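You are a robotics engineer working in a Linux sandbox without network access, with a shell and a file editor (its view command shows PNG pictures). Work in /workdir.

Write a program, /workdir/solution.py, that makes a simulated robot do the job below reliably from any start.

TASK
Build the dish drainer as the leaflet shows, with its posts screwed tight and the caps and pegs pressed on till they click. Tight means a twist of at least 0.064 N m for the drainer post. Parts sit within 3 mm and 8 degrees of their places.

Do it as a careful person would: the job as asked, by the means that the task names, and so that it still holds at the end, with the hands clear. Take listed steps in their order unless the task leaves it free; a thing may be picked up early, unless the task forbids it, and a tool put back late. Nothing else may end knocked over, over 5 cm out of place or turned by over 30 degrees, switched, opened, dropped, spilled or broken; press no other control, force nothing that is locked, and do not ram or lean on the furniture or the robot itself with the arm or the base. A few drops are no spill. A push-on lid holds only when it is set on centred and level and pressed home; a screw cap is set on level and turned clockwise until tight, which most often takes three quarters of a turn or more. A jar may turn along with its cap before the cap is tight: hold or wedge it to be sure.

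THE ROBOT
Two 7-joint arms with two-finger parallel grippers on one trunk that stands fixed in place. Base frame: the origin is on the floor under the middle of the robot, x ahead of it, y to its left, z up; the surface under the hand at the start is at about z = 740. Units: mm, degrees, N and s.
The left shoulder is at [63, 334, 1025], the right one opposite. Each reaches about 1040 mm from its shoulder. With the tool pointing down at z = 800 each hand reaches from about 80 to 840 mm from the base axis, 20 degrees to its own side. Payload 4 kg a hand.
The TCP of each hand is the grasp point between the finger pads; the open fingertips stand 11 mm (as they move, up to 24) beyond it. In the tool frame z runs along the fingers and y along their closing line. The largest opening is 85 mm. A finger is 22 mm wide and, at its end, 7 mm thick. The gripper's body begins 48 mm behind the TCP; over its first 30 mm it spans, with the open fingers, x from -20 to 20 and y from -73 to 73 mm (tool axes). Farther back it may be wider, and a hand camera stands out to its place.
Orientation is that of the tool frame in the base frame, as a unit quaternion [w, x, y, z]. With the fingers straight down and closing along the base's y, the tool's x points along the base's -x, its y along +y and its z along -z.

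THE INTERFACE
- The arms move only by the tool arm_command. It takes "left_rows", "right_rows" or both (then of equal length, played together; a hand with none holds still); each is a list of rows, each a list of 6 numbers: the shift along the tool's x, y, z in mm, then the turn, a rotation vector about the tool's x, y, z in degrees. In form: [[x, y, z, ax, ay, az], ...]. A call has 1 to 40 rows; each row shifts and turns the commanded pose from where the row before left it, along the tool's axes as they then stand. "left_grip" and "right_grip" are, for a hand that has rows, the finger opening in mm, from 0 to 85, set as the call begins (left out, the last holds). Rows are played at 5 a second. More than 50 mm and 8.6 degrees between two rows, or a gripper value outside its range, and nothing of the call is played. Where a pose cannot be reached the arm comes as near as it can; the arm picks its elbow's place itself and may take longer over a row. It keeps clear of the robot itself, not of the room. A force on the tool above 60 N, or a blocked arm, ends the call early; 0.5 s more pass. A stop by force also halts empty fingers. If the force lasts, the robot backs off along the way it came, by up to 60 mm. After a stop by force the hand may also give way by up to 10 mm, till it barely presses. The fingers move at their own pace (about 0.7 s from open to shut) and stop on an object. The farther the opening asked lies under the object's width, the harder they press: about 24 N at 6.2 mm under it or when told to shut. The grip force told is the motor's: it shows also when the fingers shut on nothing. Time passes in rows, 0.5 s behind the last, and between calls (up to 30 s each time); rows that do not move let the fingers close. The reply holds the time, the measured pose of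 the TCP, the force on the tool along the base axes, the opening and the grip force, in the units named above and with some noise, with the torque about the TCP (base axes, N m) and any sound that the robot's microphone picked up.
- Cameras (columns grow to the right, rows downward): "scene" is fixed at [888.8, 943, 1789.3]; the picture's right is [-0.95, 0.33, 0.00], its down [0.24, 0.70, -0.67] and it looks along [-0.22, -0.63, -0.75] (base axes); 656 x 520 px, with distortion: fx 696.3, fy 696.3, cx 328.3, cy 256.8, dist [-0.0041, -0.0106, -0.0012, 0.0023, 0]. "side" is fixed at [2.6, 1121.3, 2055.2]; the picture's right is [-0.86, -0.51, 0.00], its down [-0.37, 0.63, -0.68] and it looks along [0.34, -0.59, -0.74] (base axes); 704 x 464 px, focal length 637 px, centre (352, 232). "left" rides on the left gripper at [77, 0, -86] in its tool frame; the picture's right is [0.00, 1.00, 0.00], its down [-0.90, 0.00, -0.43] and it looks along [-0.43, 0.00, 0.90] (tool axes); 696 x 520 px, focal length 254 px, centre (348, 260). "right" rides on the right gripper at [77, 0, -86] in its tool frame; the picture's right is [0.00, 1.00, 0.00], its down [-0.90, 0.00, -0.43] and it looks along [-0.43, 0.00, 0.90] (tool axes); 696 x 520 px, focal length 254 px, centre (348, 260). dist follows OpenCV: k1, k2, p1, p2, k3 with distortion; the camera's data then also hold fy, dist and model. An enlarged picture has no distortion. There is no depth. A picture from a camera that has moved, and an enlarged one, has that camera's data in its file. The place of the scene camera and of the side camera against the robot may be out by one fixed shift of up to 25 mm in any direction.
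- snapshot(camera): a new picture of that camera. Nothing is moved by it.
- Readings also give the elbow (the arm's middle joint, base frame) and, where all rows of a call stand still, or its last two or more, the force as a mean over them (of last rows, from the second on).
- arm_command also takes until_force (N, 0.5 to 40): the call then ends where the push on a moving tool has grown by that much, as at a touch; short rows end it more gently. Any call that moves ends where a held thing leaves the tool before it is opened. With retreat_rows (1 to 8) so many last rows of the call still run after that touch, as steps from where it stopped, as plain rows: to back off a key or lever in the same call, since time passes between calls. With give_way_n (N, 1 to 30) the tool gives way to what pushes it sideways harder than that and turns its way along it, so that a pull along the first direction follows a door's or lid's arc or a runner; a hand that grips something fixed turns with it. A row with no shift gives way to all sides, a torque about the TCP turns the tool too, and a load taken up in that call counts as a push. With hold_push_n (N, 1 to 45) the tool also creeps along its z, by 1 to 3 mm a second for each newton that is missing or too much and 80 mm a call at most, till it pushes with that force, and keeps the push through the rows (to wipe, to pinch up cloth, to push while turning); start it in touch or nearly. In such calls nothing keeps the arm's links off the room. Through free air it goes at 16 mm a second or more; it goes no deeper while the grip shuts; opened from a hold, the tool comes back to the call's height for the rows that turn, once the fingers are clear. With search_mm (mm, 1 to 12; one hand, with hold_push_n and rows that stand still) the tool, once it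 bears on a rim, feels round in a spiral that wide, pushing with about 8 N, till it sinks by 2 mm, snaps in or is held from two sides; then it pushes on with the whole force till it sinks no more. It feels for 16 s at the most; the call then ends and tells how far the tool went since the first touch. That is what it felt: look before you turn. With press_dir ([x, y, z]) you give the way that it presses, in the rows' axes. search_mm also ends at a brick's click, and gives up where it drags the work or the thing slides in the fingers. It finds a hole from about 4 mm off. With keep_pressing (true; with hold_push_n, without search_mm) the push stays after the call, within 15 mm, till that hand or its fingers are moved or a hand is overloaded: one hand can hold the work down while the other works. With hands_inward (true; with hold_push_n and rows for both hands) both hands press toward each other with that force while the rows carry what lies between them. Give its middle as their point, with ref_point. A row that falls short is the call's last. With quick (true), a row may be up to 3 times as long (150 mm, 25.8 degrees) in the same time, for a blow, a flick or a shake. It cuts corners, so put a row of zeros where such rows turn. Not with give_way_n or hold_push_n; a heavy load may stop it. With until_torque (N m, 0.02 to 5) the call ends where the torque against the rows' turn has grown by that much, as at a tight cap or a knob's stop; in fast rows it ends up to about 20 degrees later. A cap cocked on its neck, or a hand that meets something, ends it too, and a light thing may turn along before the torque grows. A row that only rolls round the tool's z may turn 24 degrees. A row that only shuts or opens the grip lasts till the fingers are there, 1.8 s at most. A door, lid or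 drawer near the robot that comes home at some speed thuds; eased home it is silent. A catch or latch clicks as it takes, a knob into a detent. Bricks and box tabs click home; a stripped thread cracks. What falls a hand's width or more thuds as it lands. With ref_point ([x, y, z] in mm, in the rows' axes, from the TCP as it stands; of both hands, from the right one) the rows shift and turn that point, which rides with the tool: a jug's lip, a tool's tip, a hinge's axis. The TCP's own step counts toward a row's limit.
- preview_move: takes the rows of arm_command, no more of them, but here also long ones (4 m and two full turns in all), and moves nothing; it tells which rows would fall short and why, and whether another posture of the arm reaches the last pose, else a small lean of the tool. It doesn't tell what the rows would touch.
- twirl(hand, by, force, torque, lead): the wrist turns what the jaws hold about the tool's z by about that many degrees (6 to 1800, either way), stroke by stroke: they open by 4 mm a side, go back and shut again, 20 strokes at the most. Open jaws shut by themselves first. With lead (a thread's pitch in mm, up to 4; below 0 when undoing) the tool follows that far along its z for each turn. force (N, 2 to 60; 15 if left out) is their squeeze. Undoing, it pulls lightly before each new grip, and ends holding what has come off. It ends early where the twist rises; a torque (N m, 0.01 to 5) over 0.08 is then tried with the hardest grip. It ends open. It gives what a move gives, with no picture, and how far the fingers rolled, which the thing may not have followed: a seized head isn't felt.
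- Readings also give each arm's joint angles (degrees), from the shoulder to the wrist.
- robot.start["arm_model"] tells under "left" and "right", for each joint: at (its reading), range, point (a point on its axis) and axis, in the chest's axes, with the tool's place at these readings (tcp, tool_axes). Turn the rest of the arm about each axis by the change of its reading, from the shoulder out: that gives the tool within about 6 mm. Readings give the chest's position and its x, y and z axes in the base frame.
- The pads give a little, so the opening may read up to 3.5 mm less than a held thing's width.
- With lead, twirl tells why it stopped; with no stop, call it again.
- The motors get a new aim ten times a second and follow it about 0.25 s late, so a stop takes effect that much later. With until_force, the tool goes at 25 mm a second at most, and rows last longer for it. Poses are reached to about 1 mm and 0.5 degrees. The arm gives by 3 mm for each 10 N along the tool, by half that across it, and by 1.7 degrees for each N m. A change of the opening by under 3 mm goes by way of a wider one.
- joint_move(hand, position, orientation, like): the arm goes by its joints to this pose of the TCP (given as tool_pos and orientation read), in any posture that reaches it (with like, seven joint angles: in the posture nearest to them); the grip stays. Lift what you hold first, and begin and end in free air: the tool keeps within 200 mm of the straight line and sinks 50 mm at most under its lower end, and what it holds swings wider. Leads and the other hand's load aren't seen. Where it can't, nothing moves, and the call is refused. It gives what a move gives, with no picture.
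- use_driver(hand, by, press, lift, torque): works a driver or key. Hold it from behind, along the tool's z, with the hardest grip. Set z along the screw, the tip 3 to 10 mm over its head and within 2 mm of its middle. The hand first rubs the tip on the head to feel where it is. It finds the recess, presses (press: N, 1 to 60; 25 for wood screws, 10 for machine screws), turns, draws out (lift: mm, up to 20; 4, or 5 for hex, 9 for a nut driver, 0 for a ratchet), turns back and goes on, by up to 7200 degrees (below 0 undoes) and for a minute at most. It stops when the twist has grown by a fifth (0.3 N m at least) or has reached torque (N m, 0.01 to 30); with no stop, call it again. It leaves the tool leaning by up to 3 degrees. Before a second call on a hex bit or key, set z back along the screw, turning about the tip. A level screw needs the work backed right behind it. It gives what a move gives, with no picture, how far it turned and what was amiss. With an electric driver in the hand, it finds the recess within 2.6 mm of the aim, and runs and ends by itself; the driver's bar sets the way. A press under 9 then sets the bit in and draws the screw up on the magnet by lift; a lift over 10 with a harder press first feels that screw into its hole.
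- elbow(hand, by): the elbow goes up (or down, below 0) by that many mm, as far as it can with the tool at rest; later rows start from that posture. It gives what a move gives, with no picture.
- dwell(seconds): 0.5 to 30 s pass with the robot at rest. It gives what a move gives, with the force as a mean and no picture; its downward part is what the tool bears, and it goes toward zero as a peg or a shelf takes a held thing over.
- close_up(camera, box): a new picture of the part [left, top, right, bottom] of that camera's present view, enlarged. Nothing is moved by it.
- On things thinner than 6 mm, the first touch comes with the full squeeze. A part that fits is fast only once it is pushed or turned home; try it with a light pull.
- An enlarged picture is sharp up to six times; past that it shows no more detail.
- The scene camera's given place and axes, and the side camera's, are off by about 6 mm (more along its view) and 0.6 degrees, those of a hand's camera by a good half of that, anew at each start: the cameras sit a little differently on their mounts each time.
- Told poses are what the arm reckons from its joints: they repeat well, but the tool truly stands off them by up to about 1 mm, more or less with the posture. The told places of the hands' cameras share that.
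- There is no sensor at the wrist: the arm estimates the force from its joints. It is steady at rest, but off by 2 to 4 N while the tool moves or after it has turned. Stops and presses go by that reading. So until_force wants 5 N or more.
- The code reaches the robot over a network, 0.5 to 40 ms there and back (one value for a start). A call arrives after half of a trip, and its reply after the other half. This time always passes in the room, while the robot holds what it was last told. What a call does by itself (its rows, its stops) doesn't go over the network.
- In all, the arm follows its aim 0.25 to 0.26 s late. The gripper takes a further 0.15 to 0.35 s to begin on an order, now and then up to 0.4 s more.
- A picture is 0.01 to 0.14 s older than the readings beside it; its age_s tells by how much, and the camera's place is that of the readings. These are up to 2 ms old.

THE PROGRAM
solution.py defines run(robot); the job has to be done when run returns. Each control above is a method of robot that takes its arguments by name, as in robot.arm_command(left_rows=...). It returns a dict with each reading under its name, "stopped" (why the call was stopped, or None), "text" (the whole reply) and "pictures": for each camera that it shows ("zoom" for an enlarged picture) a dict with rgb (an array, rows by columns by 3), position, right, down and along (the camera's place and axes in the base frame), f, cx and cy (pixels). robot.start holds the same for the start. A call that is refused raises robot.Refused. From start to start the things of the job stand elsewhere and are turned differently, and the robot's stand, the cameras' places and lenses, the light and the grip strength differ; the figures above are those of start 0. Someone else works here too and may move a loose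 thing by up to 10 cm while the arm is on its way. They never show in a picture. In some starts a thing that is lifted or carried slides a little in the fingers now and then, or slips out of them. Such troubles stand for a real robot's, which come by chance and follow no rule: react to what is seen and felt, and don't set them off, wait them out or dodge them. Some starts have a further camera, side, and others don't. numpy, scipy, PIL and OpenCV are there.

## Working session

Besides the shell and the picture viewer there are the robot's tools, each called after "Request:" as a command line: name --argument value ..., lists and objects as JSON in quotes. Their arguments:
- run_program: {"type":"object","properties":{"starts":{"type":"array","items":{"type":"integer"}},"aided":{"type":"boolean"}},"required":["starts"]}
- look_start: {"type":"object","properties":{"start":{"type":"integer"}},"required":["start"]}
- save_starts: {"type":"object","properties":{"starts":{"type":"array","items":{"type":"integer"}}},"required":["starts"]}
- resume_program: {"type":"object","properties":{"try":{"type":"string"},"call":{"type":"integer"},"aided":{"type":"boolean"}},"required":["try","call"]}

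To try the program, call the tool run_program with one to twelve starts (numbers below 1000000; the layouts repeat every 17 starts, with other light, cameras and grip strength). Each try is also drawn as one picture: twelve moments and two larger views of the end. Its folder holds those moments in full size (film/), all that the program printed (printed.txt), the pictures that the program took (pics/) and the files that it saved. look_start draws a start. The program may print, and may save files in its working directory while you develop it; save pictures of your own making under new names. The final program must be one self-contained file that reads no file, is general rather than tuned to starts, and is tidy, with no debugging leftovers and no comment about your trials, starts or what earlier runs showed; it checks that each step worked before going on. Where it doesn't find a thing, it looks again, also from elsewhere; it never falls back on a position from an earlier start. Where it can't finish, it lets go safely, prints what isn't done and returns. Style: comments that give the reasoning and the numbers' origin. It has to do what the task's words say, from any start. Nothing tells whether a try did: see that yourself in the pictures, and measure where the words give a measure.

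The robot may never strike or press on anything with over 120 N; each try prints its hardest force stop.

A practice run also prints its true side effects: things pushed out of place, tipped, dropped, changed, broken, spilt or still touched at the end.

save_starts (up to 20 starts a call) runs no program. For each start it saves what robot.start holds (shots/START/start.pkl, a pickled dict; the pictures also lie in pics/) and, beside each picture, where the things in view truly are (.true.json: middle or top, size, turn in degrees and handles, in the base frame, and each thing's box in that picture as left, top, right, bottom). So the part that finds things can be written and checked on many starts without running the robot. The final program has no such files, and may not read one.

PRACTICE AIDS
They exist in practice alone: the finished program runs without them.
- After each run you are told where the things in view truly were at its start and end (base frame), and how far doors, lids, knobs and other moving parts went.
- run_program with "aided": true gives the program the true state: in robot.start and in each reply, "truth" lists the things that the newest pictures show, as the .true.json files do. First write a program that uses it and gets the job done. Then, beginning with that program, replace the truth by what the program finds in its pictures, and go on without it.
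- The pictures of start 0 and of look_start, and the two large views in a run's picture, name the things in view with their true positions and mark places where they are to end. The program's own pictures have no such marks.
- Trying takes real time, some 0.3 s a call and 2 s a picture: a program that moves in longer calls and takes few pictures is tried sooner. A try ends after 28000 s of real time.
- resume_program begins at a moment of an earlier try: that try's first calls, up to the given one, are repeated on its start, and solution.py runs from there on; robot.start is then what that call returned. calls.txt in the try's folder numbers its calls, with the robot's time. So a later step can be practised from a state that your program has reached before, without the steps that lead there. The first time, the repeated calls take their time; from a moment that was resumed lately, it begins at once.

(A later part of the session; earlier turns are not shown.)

```bash
cd /workdir && wc -l src/*.py && cat src/a_shapes.py && cat src/b_vision.py | head -330
```

```text
   242 src/a_shapes.py
   466 src/b_vision.py
   473 src/c_plan.py
   160 src/d_arms.py
   402 src/e_bench.py
   474 src/f_job.py
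  2217 total
"""Builds the dish drainer in the leaflet's order: hoops, posts, shelf, caps, pegs, cup.

Every part has a small model of convex pieces. The models are fitted to the edges in the
hand cameras' pictures and drawn into a height map, against which grasps and paths are
checked. Each part is looked at again before the grasp, in the hand, and on its place.
Units are mm, degrees, N and s; a pose is a 4 x 4 matrix in the robot's base frame.
"""
import contextlib
import functools
import itertools
from collections import namedtuple

import cv2
import numpy as np
from scipy.ndimage import grey_closing, maximum_filter1d
from scipy.optimize import least_squares
from scipy.spatial import ConvexHull
from scipy.spatial.distance import cdist
from scipy.spatial.transform import Rotation, Slerp

UP = np.array([0.0, 0.0, 1.0])
HANDS = ("left", "right")
TABLE = 740.0
BOARD, TRAY_FLOOR = TABLE + 8, TABLE + 12
# What a fallen part may lie on: table, board, tray, hoop rack, rail, and the fitted shelf.
LEVELS = TABLE + np.array([0, 8, 12, 22, 27, 132])


# ---------------------------------------------------------------------------- poses

def pose(shift=(0, 0, 0), turn=(0, 0, 0)):
    """The pose (or stack of poses) of a shift and a rotation vector."""
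    shift, turn = np.broadcast_arrays(np.asarray(shift, float), np.asarray(turn, float))
    result = np.zeros(shift.shape[:-1] + (4, 4))
    matrices = Rotation.from_rotvec(np.radians(turn).reshape(-1, 3)).as_matrix()
    result[..., :3, :3] = matrices.reshape(shift.shape + (3,))
    result[..., :3, 3] = shift
    result[..., 3, 3] = 1
    return result


def spin(degrees):
    return pose(turn=np.multiply.outer(degrees, UP))


def raised(T, height):
    return pose(np.multiply.outer(height, UP)) @ T


def inverse(T):
    return np.linalg.inv(T)


def moved(T, points):
    """Points (n x 3) carried by a pose, or by each of a stack of poses."""
    return np.asarray(points, float) @ np.swapaxes(T[..., :3, :3], -1, -2) + T[..., None, :3, 3]


def combined(*stacks):
    """Every product of one pose from each stack."""
    return functools.reduce(lambda A, B: (A[:, None] @ B).reshape(-1, 4, 4), stacks)


def turn_of(T):
    return Rotation.from_matrix(T[..., :3, :3]).as_rotvec(degrees=True)


def lean_of(T):
    """The angle between a pose's z axis and the vertical."""
    return np.degrees(np.arccos(np.clip(T[..., 2, 2], -1, 1)))


def yaw_of(T):
    return np.degrees(np.arctan2(T[..., 1, 0], T[..., 0, 0]))


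def levelled(T):
    return pose(T[:3, 3]) @ spin(yaw_of(T))


def norm(v):
    return np.linalg.norm(v, axis=-1)


def wrapped(degrees):
    return (degrees + 180) % 360 - 180


def apart(A, B):
    """The distance and the angle between two poses."""
    return norm(A[..., :3, 3] - B[..., :3, 3]), norm(turn_of(inverse(A) @ B))


def angle_between(a, b):
    return np.degrees(np.arccos(np.clip((a * b).sum(-1) / (norm(a) * norm(b) + 1e-9), -1, 1)))


# ---------------------------------------------------------------------------- models

def block(x, y, z):
    return np.array(list(itertools.product(x, y, z)), float)


def turned(*profile):
    """A convex body of revolution about z, from (radius, height) pairs."""
    a = np.linspace(0, 2 * np.pi, 32, endpoint=False)
    return np.concatenate([np.c_[r * np.cos(a), r * np.sin(a), 0 * a + z] for r, z in profile])


def wire(path, radius):
    """The pieces of a round wire along a path in the xz plane."""
    pieces = []
    for (x0, z0), (x1, z1) in zip(path, path[1:]):
        along = pose((x0, 0, z0), (0, np.degrees(np.arctan2(x1 - x0, z1 - z0)), 0))
        pieces.append(moved(along, turned((radius, 0), (radius, np.hypot(x1 - x0, z1 - z0)))))
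    return pieces


class Shape:
    """A kind of thing. Its origin is the middle of its underside, with z up as assembled.

    solids:  convex pieces that take up room
    marks:   (colour, convex piece) pairs whose outlines show in a picture
    screens: pieces that may hide the marks
    cores:   points that have the thing's colour from every side; gaps: points that lack it
    rests:   (rotation vector, yaw period) of each way in which it can stand or lie on a table
    """

    def __init__(self, name, colour, solids, cores=(), rests=(), marks=None, screens=(), gaps=()):
        self.name, self.colour, self.solids, self.screens = name, colour, solids, screens
        self.marks = [(colour, piece) for piece in solids] if marks is None else marks
        self.cores, self.gaps = np.reshape(cores, (-1, 3)), np.reshape(gaps, (-1, 3))
        self.vertices = np.concatenate(solids)
        self.middle = (self.vertices.min(0) + self.vertices.max(0)) / 2
        self.radius = norm(self.vertices - self.middle).max()
        self.faces = [np.unique(ConvexHull(piece).equations.round(5), axis=0) for piece in solids]
        self.rests = [(self.set_down(pose(turn=turn), 0), period) for turn, period in rests]

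    def set_down(self, T, support):
        return raised(T, support - moved(T, self.vertices)[:, 2].min())

    def centre(self, T):
        return moved(T, [self.middle])[..., 0, :]

    def pieces(self, T):
        return [moved(T, piece) for piece in self.solids]


def on_axis(*heights):
    return [(0, 0, z) for z in heights]


# All sizes below were measured in close-ups of the parts, from several sides.
HOLES = [(-138 + 31 * k, y, 27.3) for k in range(5) for y in (-45, 45)]
STUDS = [(x, y, 26.5) for x in (138, 40) for y in (-88, 88)]
# The tray's edges are rounded; this is the piece that has the same outline.
TRAY = np.r_[block((-159.6, 159.6), (-109.6, 109.6), (3.3,)),
             block((-160.3, 160.3), (-110.3, 110.3), (18.5,))]
HOLE_MARKS = [("dark", turned((3, 0)) + hole) for hole in HOLES]
BASE = Shape(
    "base", "dark",
    [block((-160, 160), (-110, 110), (0, 12))]
    + [block((-160, 160), (105 * s, 110 * s), (0, 20)) for s in (-1, 1)]
    + [block((155 * s, 160 * s), (-110, 110), (0, 20)) for s in (-1, 1)]
    + [block((-151, 0), (37 * s, 53 * s), (0, 27.3)) for s in (-1, 1)]
    + [turned((9.5, 0), (9.5, 17), (3, 26.5)) + (x, y, 0) for x, y, _ in STUDS],
    HOLES, [((0, 0, 0), 360)], HOLE_MARKS + [("plain", TRAY)],
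    gaps=[(x + 12, y, z) for x, y, z in HOLES] + [(x, 0.75 * y, z) for x, y, z in HOLES[::3]])
HOLES_ALONE = Shape("holes", "dark", [TRAY], marks=HOLE_MARKS)

HOOP_HALF = [(45, 0), (45, 15), (45, 64), (42.7, 71.2), (38, 76), (30.5, 78.5)]
HOOP_WIRE = wire(HOOP_HALF + [(-x, z) for x, z in HOOP_HALF[::-1]], 2.85)
# The lowest 15 mm of the legs are mostly hidden in a rail, so they are no marks.
HOOP = Shape(
    "hoop", "dark", HOOP_WIRE,
    [(x, 0, 78.5) for x in (0, -15, 15, -30, 30)]
    + [(x, 0, z) for x in (-45, 45) for z in (25, 43, 61)],
    [((0, 0, 0), 180), ((90, 0, 0), 360)], [("dark", piece) for piece in HOOP_WIRE[1:-1]])
# Above a rail and well under the bar, the legs stand where their holes are, however it leans.
HOOP_ANKLES = [turned((2.85, 16), (2.85, 34)) + (x, 0, 0) for x in (-45, 45)]

POST_PIN = turned((4, 110), (4, 126), (2.5, 128))
POST_BODY = turned((7, 0), (7, 110))
POST = Shape("post", "dark", [POST_BODY, POST_PIN], on_axis(60, 10, 35, 85, 105),
             [((0, 0, 0), 0), ((0, 90, 0), 360)], [("dark", POST_BODY)], [POST_PIN])

CAP = Shape("cap", "pink", [turned((9, 0), (9.8, 4), (9.8, 13.2), (8.5, 18.2), (4.8, 21.8))],
            on_axis(10, 4, 16) + [(5, 0, 10), (-5, 0, 10), (0, 5, 10), (0, -5, 10)],
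            [((0, 0, 0), 0), ((0, 90, 0), 360)])

PEG = Shape("peg", "dark",
            [turned((9.4, 0), (9.4, 12), (6, 16)), turned((6.1, 16), (6.1, 65.2), (4.5, 70.7))],
            on_axis(35, 6, 20, 50, 62), [((0, 0, 0), 0), ((0, 87, 0), 360)])

CUP = Shape("cup", "pink", [turned((23, 0), (27, 61)), turned((30, 61), (30, 65)),
                            turned((27.2, 65), (27.2, 86))],
            on_axis(43, 8, 78) + [(x, y, 43) for x in (-14, 14) for y in (-14, 14)],
            [((0, 0, 0), 0), ((0, 85, 0), 360), ((180, 0, 0), 0)])

SLOTS = [block((x - 1.83, x + 1.83), (y - 14.85, y + 14.85), (4,))
         for x in (-39.5, 39.5, -48.5, 48.5) for y in (-17.55, 17.55, -52.55, 52.55)]
LIPS = [block((61 * s, 64 * s), (-67, 67), (4, 22)) for s in (-1, 1)]
PLATE = block((-64, 64), (-103, 103), (0, 4))
SHELF = Shape("shelf", "dark",
              [PLATE] + LIPS + [turned((4, 4), (4, 14)) + (0, y, 0) for y in (-63, 63)],
              [slot.mean(0) + (0, y, 0) for slot in SLOTS for y in (-9, 9)],
              [((0, 0, 0), 180)], [("dark", slot) for slot in SLOTS], LIPS,
              [(x, y, 4) for x in (-33, 33) for y in (-50, -35, 35, 50)]
              + [(x, y, 4) for x in (-42, 42) for y in (-75, 75)])

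# An A3 sheet that leans back on its stand and faces the robot, to within 30 degrees.
LEAN = pose(turn=(0, 30, 0))
LEAFLET = Shape(
    "leaflet", "plain", [moved(LEAN, block((0, 2), (-210, 210), (0, 297)))],
    moved(LEAN, [(0, y, z) for z in (12, 70, 140) for y in (0, -100, 100, -198, 198)]),
    [((0, 0, -30), 60)],
    gaps=np.r_[moved(LEAN, [(0, y, z) for z in (12, 70, 140) for y in (-222, 222)]),
               [(-10, y, 0) for y in range(-200, 201, 50)]])


def finger_reach(opening):
    """How far the fingertips stand beyond the TCP: they swing on links 57 mm long."""
    return 24 - 0.95 * (57 - np.sqrt(57 ** 2 - (opening / 2 - 5) ** 2))


def gripper_pieces(opening):
    """The fingers, and the rest of the hand, as convex pieces in the tool frame."""
    tip, pad = finger_reach(opening), opening / 2
    fingers, body = [], []
    for s in (-1, 1):
        fingers += [block((-11, 11), (s * pad, s * (pad + 7)), (tip - 6.5, tip)),
                    block((-11, 11), (s * pad, s * (pad + 13.5)), (tip - 38, tip - 6.5))]
        knuckle = block((-14, 14), (s * (pad + 4), s * (pad + 31)), (tip - 46,))
        body += [np.r_[block((-11, 11), (s * pad, s * (pad + 15)), (tip - 28,)), knuckle],
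                 np.r_[knuckle, block((-20, 20), (s * 10, s * 73), (-80, -68))]]
    body += [block((-20, 20), (-42, 42), (-102, -52)),
             block((-56, -34), (-25, 25), (-124, -86)),
             turned((44, -100), (48, -330))]
    return fingers, body


CAMERA_PIECES = [block((40, 100), (-16, 16), (-120, -83)), block((36, 80), (-48, 48), (-175, -138))]


# ---------------------------------------------------------------------------- pictures

# The hand camera in the tool frame, as the robot's description gives it.
CAMERA = pose((76.9, 0, -86), (0, -25.5, 0)) @ spin(90)
FOCAL, PICTURE = 254.2, np.array([696, 520])
COLOURS = ("dark", "pink", "plain")
# For each, the least step across an edge that stands out from shading, as a share of the
# brightness there.
LEAST_STEP = np.array([0.14, 0.22, 0.04])

# A grid on the table, wider than both arms reach.
CELL, CORNER, GRID = 2.0, np.array([60.0, -860.0]), (560, 860)


def cell_of(points):
    index = np.rint((np.asarray(points)[..., :2] - CORNER) / CELL).astype(int)
    return np.clip(index[..., 0], 0, GRID[0] - 1), np.clip(index[..., 1], 0, GRID[1] - 1)


class View:
    """One picture of a hand camera. `lens` holds that camera's mounting error and white."""

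    def __init__(self, picture, lens, told, opening):
        self.lens, self.told = lens, told
        self.focal = picture["f"]
        self.centre = np.array([picture["cx"], picture["cy"]]) - 0.5
        self.rgb = picture["rgb"]
        self.size = np.array(self.rgb.shape[1::-1])
        light, red, warm = self.layers()
        # Toward the inside of a dark, a pink and a grey thing, one of these layers rises.
        self.signs = np.dstack([-light, (red - warm / 2) / (light + 12), red])
        self.hand_pieces = [moved(told @ inverse(CAMERA), piece)
                            for piece in sum(gripper_pieces(opening), [])[:-2]]

    @property
    def fingers(self):
        return self.cover(self.hand_pieces, 1 + self.focal / 100)

    @property
    def eye(self):
        return self.told @ self.lens.error

    def project(self, points, eye=None):
        eye = self.eye if eye is None else eye
        local = (points - eye[:3, 3]) @ eye[:3, :3]
        return self.centre + self.focal * local[..., :2] / np.maximum(local[..., 2:], 5)

    def scale(self, points):
        """Pixels per mm at these points."""
        return self.focal / np.maximum((points - self.eye[:3, 3]) @ self.eye[:3, 2], 5)

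    def cover(self, pieces, margin=0):
        """A mask of what these pieces cover in the picture."""
        mask = np.zeros(self.rgb.shape[:2], np.uint8)
        for piece in pieces:
            uv = np.clip(self.project(piece), -20000, 20000)
            if (uv.max(0) > 0).all() and (uv.min(0) < self.size).all():
                cv2.fillConvexPoly(mask, cv2.convexHull(np.rint(uv * 8).astype(np.int32)), 1, shift=3)
        return cv2.dilate(mask, np.ones((2 * int(margin) + 1,) * 2)) if margin >= 1 else mask

    def layers(self):
        """Brightness, red less green, and red less blue, smoothed against the grain."""
        rgb = cv2.GaussianBlur(self.rgb.astype(np.float32) / self.lens.white, (0, 0), 0.8)
        return rgb.mean(2), rgb[..., 0] - rgb[..., 1], rgb[..., 0] - rgb[..., 2]

    def sample(self, uv):
        """The three signs at these pixels (rows x columns x 2)."""
        return cv2.remap(self.signs, uv.astype(np.float32), None, cv2.INTER_LINEAR,
                         borderMode=cv2.BORDER_REPLICATE)

    def share(self, colour):
        """How surely each pixel has this colour, from 0 to 1."""
        light, red, warm = self.layers()
        if colour == "dark":
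            # Darker than its surroundings within about 25 mm, so that shade does not count.
            width = 2 * int(self.focal / 25) + 1
            around = cv2.morphologyEx(light, cv2.MORPH_CLOSE, np.ones((width, width)))
            neutral = (red < 0.5 * light + 5) & (red > -0.25 * (light + 7))
            value = np.where(neutral, (0.82 - (light + 3) / (around + 3)) / 0.25, 0)
        elif colour == "pink":
            value = (red / (light + 7) - 0.45) / 0.3
        elif colour == "table":
            value = (-red / (light + 7) - 0.06) / 0.06
        elif colour == "board":
            value = np.where(red < 0.45 * light, (warm / (light + 7) - 0.28) / 0.1, 0)
        else:
            value = 1 - self.share("table") - self.share("board")
        return np.clip(value, 0, 1).astype(np.float32)

    def from_above(self, image, height):
        """The image thrown onto the level plane at this height, on the table's grid."""
        eye = self.eye
        steps = np.c_[(0, CELL, 0), (CELL, 0, 0), np.r_[CORNER, height] - eye[:3, 3]]
        lens = np.array([[self.focal, 0, self.centre[0]], [0, self.focal, self.centre[1]], UP])
        plane = cv2.warpPerspective(image, lens @ eye[:3, :3].T @ steps, GRID[::-1],
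                                    flags=cv2.INTER_LINEAR | cv2.WARP_INVERSE_MAP)
        depth = eye[:3, 2] @ steps
        ahead = np.add.outer(np.arange(GRID[0]) * depth[1], np.arange(GRID[1]) * depth[0])
        return plane * (np.abs(ahead + depth[2] - 400) < 380)


class Evidence:
    """How well several views agree that a point in space has a colour."""

    def __init__(self, views, colour, known=()):
        self.images = []
        for view in views:
            valid = 1 - np.maximum(view.fingers, view.cover(known, 1)).astype(np.float32)
            self.images.append((view, view.share(colour) * valid, valid))
        self.planes = {}

    def at(self, height):
        height = 2 * round(height / 2)
        if height not in self.planes:
            hits = sum(view.from_above(image, height) for view, image, _ in self.images)
            looks = sum(view.from_above(valid, height) for view, _, valid in self.images)
            self.planes[height] = hits / (looks + 0.2)
        return self.planes[height]


# ---------------------------------------------------------------------------- fitting

Outline = namedtuple("Outline", "points normals colours")
# Of the outline's points, so many are in sight, and so many of those lie on an edge.
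Fit = namedtuple("Fit", "pose agreement seen count")


def merit(found):
    """Good agreement over few points may be chance, so the count weighs in."""
    return found.agreement * np.sqrt(found.count)


def trust(shape, found, views):
    """Shadows and the edges of other things can match 0.55 of a part's outline, or 0.75 where
    they lack its colour. So the share of its cores that have the colour counts in too."""
    shares = [cv2.remap(view.share(shape.colour), view.project(moved(found.pose, shape.cores))[None]
                        .astype(np.float32), None, cv2.INTER_LINEAR) for view in views]
    return found.agreement + np.mean(shares) / 3


def is_sure(found):
    """For a fit of the base. One that is off by one hole misses two of the ten holes and half of
    the tray's outline, and so stays under 0.7."""
    return found.agreement > 0.72 and found.count > 60


def outline(shape, T, view, known=()):
    """Points of the model that lie on its visible outline, with outward normals in the picture."""
    points, normals, colours = [], [], []
    for colour, piece in shape.marks:
        uv = view.project(moved(T, piece))
        order = cv2.convexHull(uv.astype(np.float32), returnPoints=False)[:, 0]
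        order = np.r_[order, order[0]]
        sides = np.diff(uv[order], axis=0)
        run = np.r_[0, np.cumsum(norm(sides))]
        count = int(np.clip(run[-1] / (2 + view.focal / 130), 6, 200))
        at = (np.arange(count) + 0.5) * run[-1] / count
        side = sides[np.clip(np.searchsorted(run, at) - 1, 0, len(sides) - 1)]
        points.append(np.stack([np.interp(at, run, piece[order, k]) for k in range(3)], 1))
        normals.append(side[:, ::-1] * (1, -1) / (norm(side)[:, None] + 1e-9))
        colours.append(np.full(count, COLOURS.index(colour)))
    points, normals, colours = map(np.concatenate, (points, normals, colours))
    own = [piece for colour, piece in shape.marks if colour != "plain"] + list(shape.screens)
    hidden = view.cover([moved(T, piece) for piece in own])
    if shape.colour == "pink":
        eye = view.eye[:3, 3]
        hidden |= view.cover([piece for piece in view.hand_pieces
                              if norm(piece.mean(0) - eye) < norm(shape.centre(T) - eye)], 1)
    else:
        # Black on black shows no edge, or the wrong one, whichever thing is in front.
        hidden |= view.fingers | view.cover(known, 1 + view.focal / 400)
    beside = np.rint(view.project(moved(T, points)) + 2 * normals).astype(int)
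    good = ((beside > 3) & (beside < view.size - 4)).all(1)
    good[good] = hidden[beside[good, 1], beside[good, 0]] == 0
    return Outline(points[good], normals[good], colours[good])


def edge_strength(view, line, inside, outside):
    """The step from the outside to the inside, also in units of the least step that counts."""
    inside, outside, colours = view.sample(inside), view.sample(outside), line.colours[:, None]
    step = np.take_along_axis(inside - outside, colours[..., None], 2)[..., 0]
    light = 10 - np.minimum(inside[..., 0], outside[..., 0])
    return step, step / np.where(colours == COLOURS.index("pink"), 1, light) / LEAST_STEP[colours]


def find_edges(view, line, T, reach):
    """For each outline point the sharpest fitting edge within reach, and whether there is one."""
    world = moved(T, line.points)
    span = np.clip(reach * np.median(view.scale(world)), 2, 30)
    offsets = np.linspace(-span, span, 25)
    normals = line.normals[:, None]
    uv = view.project(world)[:, None] + offsets[:, None] * normals
    half = max(1.3, span / 12)
    step, strength = edge_strength(view, line, uv - half * normals, uv + half * normals)
    rows = np.arange(len(uv))
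    best = (step * (1 - 0.4 * (offsets / span) ** 2))[:, 1:-1].argmax(1) + 1
    before, peak, after = step[rows, best - 1], step[rows, best], step[rows, best + 1]
    fine = np.clip(0.5 * (before - after) / np.minimum(before - 2 * peak + after, -1e-6), -2, 2)
    edges = uv[rows, best] + (fine * span / 12)[:, None] * line.normals
    return edges, (strength[rows, best] > 1) & (np.abs(fine) < 2)


def fit(shape, guess, views, spread, axes=None, known=()):
    """The pose near `guess` at which the model's outlines lie on the pictures' edges.

    `spread` tells how far the guess may be off: three shifts and three turns about the
    thing's middle, along `axes` (the base's if left out).
    """
    spread = np.array(spread, float)
    frame = pose(shape.centre(guess))
    if axes is not None:
        frame[:3, :3] = axes[:3, :3]
    local = inverse(frame) @ guess

    def at(change):
        return frame @ pose(change[..., :3], change[..., 3:]) @ local

    def outlines(change):
        lines = [(view, outline(shape, at(change), view, known)) for view in views]
        return [(view, line) for view, line in lines if len(line.points) > 3]

    # First a coarse draw from the spread, as edges alone would settle on a neighbour.
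    change, draw = np.zeros(6), np.random.default_rng(0).normal(size=(700, 6))
    draw[0] = 0
    for share, band in ((1, 2.5), (0.4, 1.8), (0.15, 1.2)) if spread[:3].max() > 1 else ():
        trials = change + draw * spread * share
        poses, score, count = at(trials), 0, 1
        for view, line in outlines(change):
            line = Outline(*(column[::1 + len(line.points) // 70] for column in line))
            uv = view.project(moved(poses, line.points)).swapaxes(0, 1)
            across = max(1.5, band * view.scale(frame[:3, 3])) * line.normals[:, None]
            strength = edge_strength(view, line, uv - across, uv + across)[1]
            score, count = score + np.clip(strength, -1, 3).sum(0), count + len(uv)
        change = trials[np.argmax(score / count - 0.01 * ((trials / spread) ** 2).sum(1))]

    # Then Gauss-Newton on the edges. A seventh unknown lets the outline swell or shrink.
    state, prior = np.r_[change, 0], np.r_[spread, 0.2] ** -2.0
    nudges = np.r_[np.zeros((1, 6)), np.eye(6) * 0.01]
    for reach in (3, 2, 1.2, 1.2):
        matched = [(view, line, *find_edges(view, line, at(state[:6]), reach))
                   for view, line in outlines(state[:6])]
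        for _ in range(3):
            normal, pull, near = np.diag(prior), -prior * state, []
            for view, line, edges, found in matched:
                world = moved(at(state[:6] + nudges), line.points)
                scale = view.scale(world[0])
                miss = ((view.project(world) - edges) * line.normals).sum(2) / scale
                slope = np.c_[(miss[1:] - miss[0]).T / 0.01, np.ones(len(edges))]
                miss, noise = miss[0] + state[6], np.hypot(0.2, 0.4 / scale)
                # A view's points share its errors, so together they weigh as 30 at most.
                weight = found * min(1, 30 / (found.sum() + 1)) / noise ** 2
                weight = weight / (1 + (miss / (noise * reach)) ** 2)
                normal, pull = normal + slope.T * weight @ slope, pull - slope.T @ (weight * miss)
                near.extend(found / (1 + (miss / (0.5 + 0.9 / scale)) ** 4))
            state = state + np.linalg.solve(normal, pull)
    return Fit(at(state[:6]), sum(near) / max(len(near), 1), len(near), sum(near))


def candidates(shape, evidence, rests, supports, area, most):
    """The likeliest poses, by how many of the shape's cores have its colour."""
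    found = []
    for (rest, period), support in itertools.product(rests, supports):
        cores = moved(raised(rest, support), np.r_[shape.cores, shape.gaps])
        anchor = cores[0] * (1, 1, 0)
        first = evidence.at(cores[0, 2]) * area
        rows, columns = np.nonzero(first > 0.45)
        keep = np.argsort(-first[rows, columns], kind="stable")[:6000]
        spots = CORNER + CELL * np.c_[rows[keep], columns[keep]]
        # Yaw steps that move the farthest core by 3 mm.
        steps = int(np.radians(period) * norm((cores - anchor)[:, :2]).max() / 3) + 1
        yaws = np.arange(steps) * period / steps
        offsets = moved(spin(yaws), cores - anchor)
        score = sum(evidence.at(core[2])[cell_of(spots[:, None] + offsets[:, k, :2])]
                    * (1 if k < len(shape.cores) else -1)
                    for k, core in enumerate(cores)) / len(shape.cores)
        taken = []
        for k in np.argsort(-score.max(1)):
            if score[k].max() < 0.35 or len(taken) == most:
                break
            if all(norm(spots[k] - spot) > 12 for spot in taken):
                taken.append(spots[k])
                T = pose((*spots[k], support)) @ spin(yaws[score[k].argmax()]) @ pose(-anchor) @ rest
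                found.append((score[k].max(), T))
    return [T for _, T in sorted(found, key=lambda entry: -entry[0])]


def tumbled(shape, evidence, area, heights):
    """The likeliest poses at any tilt that touch the ground, whose heights are given.

    The line through the shape's first cores is sought first, and then the turn about it."""
    levels = np.arange(TABLE + 2, TABLE + 200, 4)
    space = np.array([evidence.at(level) * area for level in levels]).ravel()
    strides = np.array([GRID[1], 1, GRID[0] * GRID[1]])

    def mean_at(spots, offsets):
        steps = np.rint(offsets / (CELL, CELL, 4)).astype(int) @ strides
        return sum(space.take(spots[:, None] + steps[..., k], mode="clip")
                   for k in range(steps.shape[-1])) / steps.shape[-1]

    # A frame at the first core, with z along the line. Steps of 6 degrees miss by 3 mm at most.
    along = (shape.cores[1] - shape.cores[0]) / norm(shape.cores[1] - shape.cores[0])
    frame = inverse(pose(shape.cores[0], 90 * np.cross(UP, along)))
    cores, turns = moved(frame, shape.cores), spin(np.arange(0, 360, 3.0))
    aims = combined(turns[::2], pose(turn=[(0, tilt, 0) for tilt in range(0, 181, 6)]))
    spots = np.flatnonzero(space > 0.5)
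    spots = spots[np.argsort(-space[spots], kind="stable")[:6000]]
    scores = mean_at(spots, moved(aims, cores[norm(cores[:, :2]) < 0.1]))
    keep = np.argsort(-scores.max(1))[:1500]
    spots, poses = spots[keep], aims[scores[keep].argmax(1), None] @ turns
    scores = mean_at(spots, moved(poses, cores))
    layers, rows, columns = np.unravel_index(spots, (len(levels), *GRID))
    poses = (pose(np.c_[CORNER + CELL * np.c_[rows, columns], levels[layers]])
             @ poses[np.arange(len(spots)), scores.argmax(1)] @ frame)
    found = []
    for T in poses[np.argsort(-scores.max(1))]:
        points = moved(T, np.r_[shape.vertices, shape.cores])
        if (points[:, 2] - heights[cell_of(points)]).min() < 12 and all(
                norm(shape.centre(T) - shape.centre(old)) > 12 for old in found):
            found.append(T)
    return found


def slot_poses(view):
    """The shelf's pose at any tilt, from the middles of its slots; a list of one or none.

    Two slots in line on each side fix the plate's plane. The right choice of them, and of the
    slots that they stand for, puts all the other slots on dark bars as well."""
    rims = cv2.findContours(np.uint8(view.share("dark") > 0.5), cv2.RETR_LIST, cv2.CHAIN_APPROX_NONE)[0]
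```

```bash
cd /workdir && cat src/b_vision.py | tail -n +331
```

```text
    boxes = [cv2.boxPoints(cv2.minAreaRect(rim)) for rim in rims if len(rim) > 30]
    bars = [(box.mean(0), *sorted(np.diff(box[:3], axis=0), key=norm)) for box in boxes]
    bars = [(middle, along) for middle, across, along in bars if norm(along) > 4 * norm(across)]
    # Slots in line are 1.18 of their length apart.
    links = [np.array([a, b]) for (a, along), (b, _) in itertools.permutations(bars, 2)
             if min(norm(b - a - np.outer((1.18, -1.18), along))) < 0.15 * norm(along)]
    slots = np.array([slot.mean(0) for slot in SLOTS], np.float32)
    pairs = [slots[[a, b], :2] for a, b in np.argwhere(np.abs(cdist(slots, slots) - 35.05) < 0.2)
             if slots[a, 1] < slots[b, 1]]
    middles, best = np.array([middle for middle, _ in bars]), (7, None)
    for one, two in itertools.permutations(links, 2):
        step, across = one[1] - one[0], two[0] - one[0]
        # Seen from above, the plate's x points to the right of its y.
        if angle_between(step, two[1] - two[0]) < 20 and np.linalg.det([step, across]) > step @ step:
            for left, right in itertools.product(pairs, pairs):
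                if left[0, 0] < 0 < right[0, 0]:
                    mapping = cv2.getPerspectiveTransform(np.r_[left, right], np.r_[one, two])
                    uv = cv2.perspectiveTransform(slots[None, :, :2], mapping)[0]
                    score = (cdist(uv, middles).min(1) < 0.08 * norm(step)).sum()
                    best = max(best, (score, uv), key=lambda entry: entry[0])
    if best[1] is None:
        return []
    rays = (best[1] - view.centre) / view.focal
    _, turn, shift = cv2.solvePnP(slots, rays, np.eye(3), None)
    T = view.eye @ pose(shift[:, 0], np.degrees(turn[:, 0]))
    # The small drawings on the leaflet look like a shelf far behind and below it.
    return [T] if T[2, 3] > TABLE - 15 else []


def find(shape, views, area, known, wanted, heights=None):
    """Up to `wanted` things of this shape in the area, the surest first. They are taken to stand
    on the table or on a board, or, with a map of heights, to have fallen anywhere on that."""
    rests, supports, spread = shape.rests[:1], LEVELS[:2], (2, 2, 1.5, 1.5, 1.5, 3)
    groups, tried, fallen = [views], 3 * wanted + 6, heights is not None
    if fallen:
        rests, supports, spread, tried = shape.rests, LEVELS, (3, 3, 3, 5, 5, 4), 10
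    if shape is SHELF:
        # It may lie aslant on other things; then the views disagree, and each proposes alone.
        groups, tried = [[view] for view in views], 2 * len(supports)
        supports, spread = supports + 6, (2, 2, 5, 5, 5, 3)
    fits = []
    for group in groups:
        evidence = Evidence(group, shape.colour, known)
        guesses = candidates(shape, evidence, rests, supports, area, wanted + 5)[:tried]
        if fallen and shape is SHELF:
            guesses = slot_poses(group[0]) or guesses
        elif fallen:
            guesses += tumbled(shape, evidence, area, heights)[:14]
        for guess in guesses:
            found = fit(shape, guess, group, spread, known=known)
            if len(group) < len(views) and found.agreement > 0.4:
                found = fit(shape, found.pose, views, spread, known=known)
            fits.append(found)
    result = []
    for new in sorted(fits, key=merit, reverse=True):
        if new.agreement > 0.4 and new.count > 12 and all(
                norm(shape.centre(new.pose) - shape.centre(old.pose)) > 15 for old in result):
            result.append(new)
    return result[:wanted]


def refit_cap(found, views):
    """A cap looks much the same whichever way it stands or lies, so every way is tried."""
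    fits, middle = [found], pose(CAP.centre(found.pose))
    for rest, period in CAP.rests:
        for yaw in range(0, max(period, 1), 30):
            guess = middle @ spin(yaw) @ pose(-CAP.centre(rest)) @ rest
            fits.append(fit(CAP, guess, views, (1.5, 1.5, 1.5, 3, 3, 10)))
    return max(fits, key=lambda each: each.agreement)


def pin_end(T, views):
    """The pose of a lying post, end for end if the bright pin shows clearly better there."""
    def contrast(view, end):
        uv = view.project(moved(end, on_axis(114, 118, 122)))
        aside = np.multiply.outer((0, -1, 1), (uv[2] - uv[0])[::-1] * (1, -1))
        pin, left, right = view.sample(uv + aside[:, None]).mean(1) * (0.01, 1, 0)
        return min(norm(pin - left), norm(pin - right))

    def shows_both(view):
        uv = view.project(moved(T, on_axis(-12, 122)))
        return ((uv > 0) & (uv < view.size)).all()

    flipped = T @ pose((0, 0, 110), (0, 180, 0))
    here, there = (sum(contrast(view, end) for view in filter(shows_both, views)) for end in (T, flipped))
    return flipped if there > 1.2 * here else T


class Lens:
    """What is learnt about one hand camera: how it sits on its mount, and its colour cast."""

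    def __init__(self):
        self.error, self.white = np.eye(4), np.ones(3, np.float32)


def calibrate(sightings):
    """Fits the cameras' mounting errors and the base's pose to the rails' holes.

    `sightings` pairs each view with the base's pose as that view alone shows it.
    """
    lenses = list(dict.fromkeys(view.lens for view, _ in sightings))
    edges = []
    for view, T in sightings:
        line = outline(HOLES_ALONE, T, view)
        uv, found = find_edges(view, line, T, 1.2)
        edges.append((view, line.points[found], line.normals[found], uv[found]))
    start = levelled(sightings[0][1])
    # The unknowns, each in units of its described error: the base (the table's height is known),
    # the holes' seeming size, each camera's mount, and the arm's own error at each view.
    sizes = np.r_[50, 50, 1, 10, 0.5, np.tile([4, 4, 4, 0.4, 0.4, 0.4], len(lenses)),
                  np.tile([0.5, 0.5, 0.5, 0.1, 0.1, 0.1], len(edges))]

    def unpack(x):
        x = x * sizes
        errors = pose(*x[5:].reshape(-1, 2, 3).swapaxes(0, 1))
        return pose((*start[:2, 3] + x[:2], TABLE + x[2])) @ spin(yaw_of(start) + x[3]), x[4], errors

    def misses(x):
        base, swell, errors = unpack(x)
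        result = [x]
        for (view, points, normals, uv), slack in zip(edges, errors[len(lenses):]):
            world = moved(base, points)
            seen = view.project(world, view.told @ slack @ errors[lenses.index(view.lens)])
            result.append((((seen - uv) * normals).sum(1) + swell) / 0.6)
        return np.concatenate(result)

    base, _, errors = unpack(least_squares(misses, np.zeros(len(sizes)), method="lm").x)
    for lens, error in zip(lenses, errors):
        lens.error = error
    # The tray is a neutral grey.
    for view, T in sightings:
        uv = view.project(moved(T, [(x, y, 10) for x in range(-130, -20, 10) for y in (-15, 0, 15)]))
        columns, rows = np.clip(uv, 0, view.size - 1).astype(int).T
        grey = np.median(view.rgb[rows, columns], 0)
        view.lens.white = np.clip(grey / grey.mean(), 0.85, 1.15).astype(np.float32)
    return base
```

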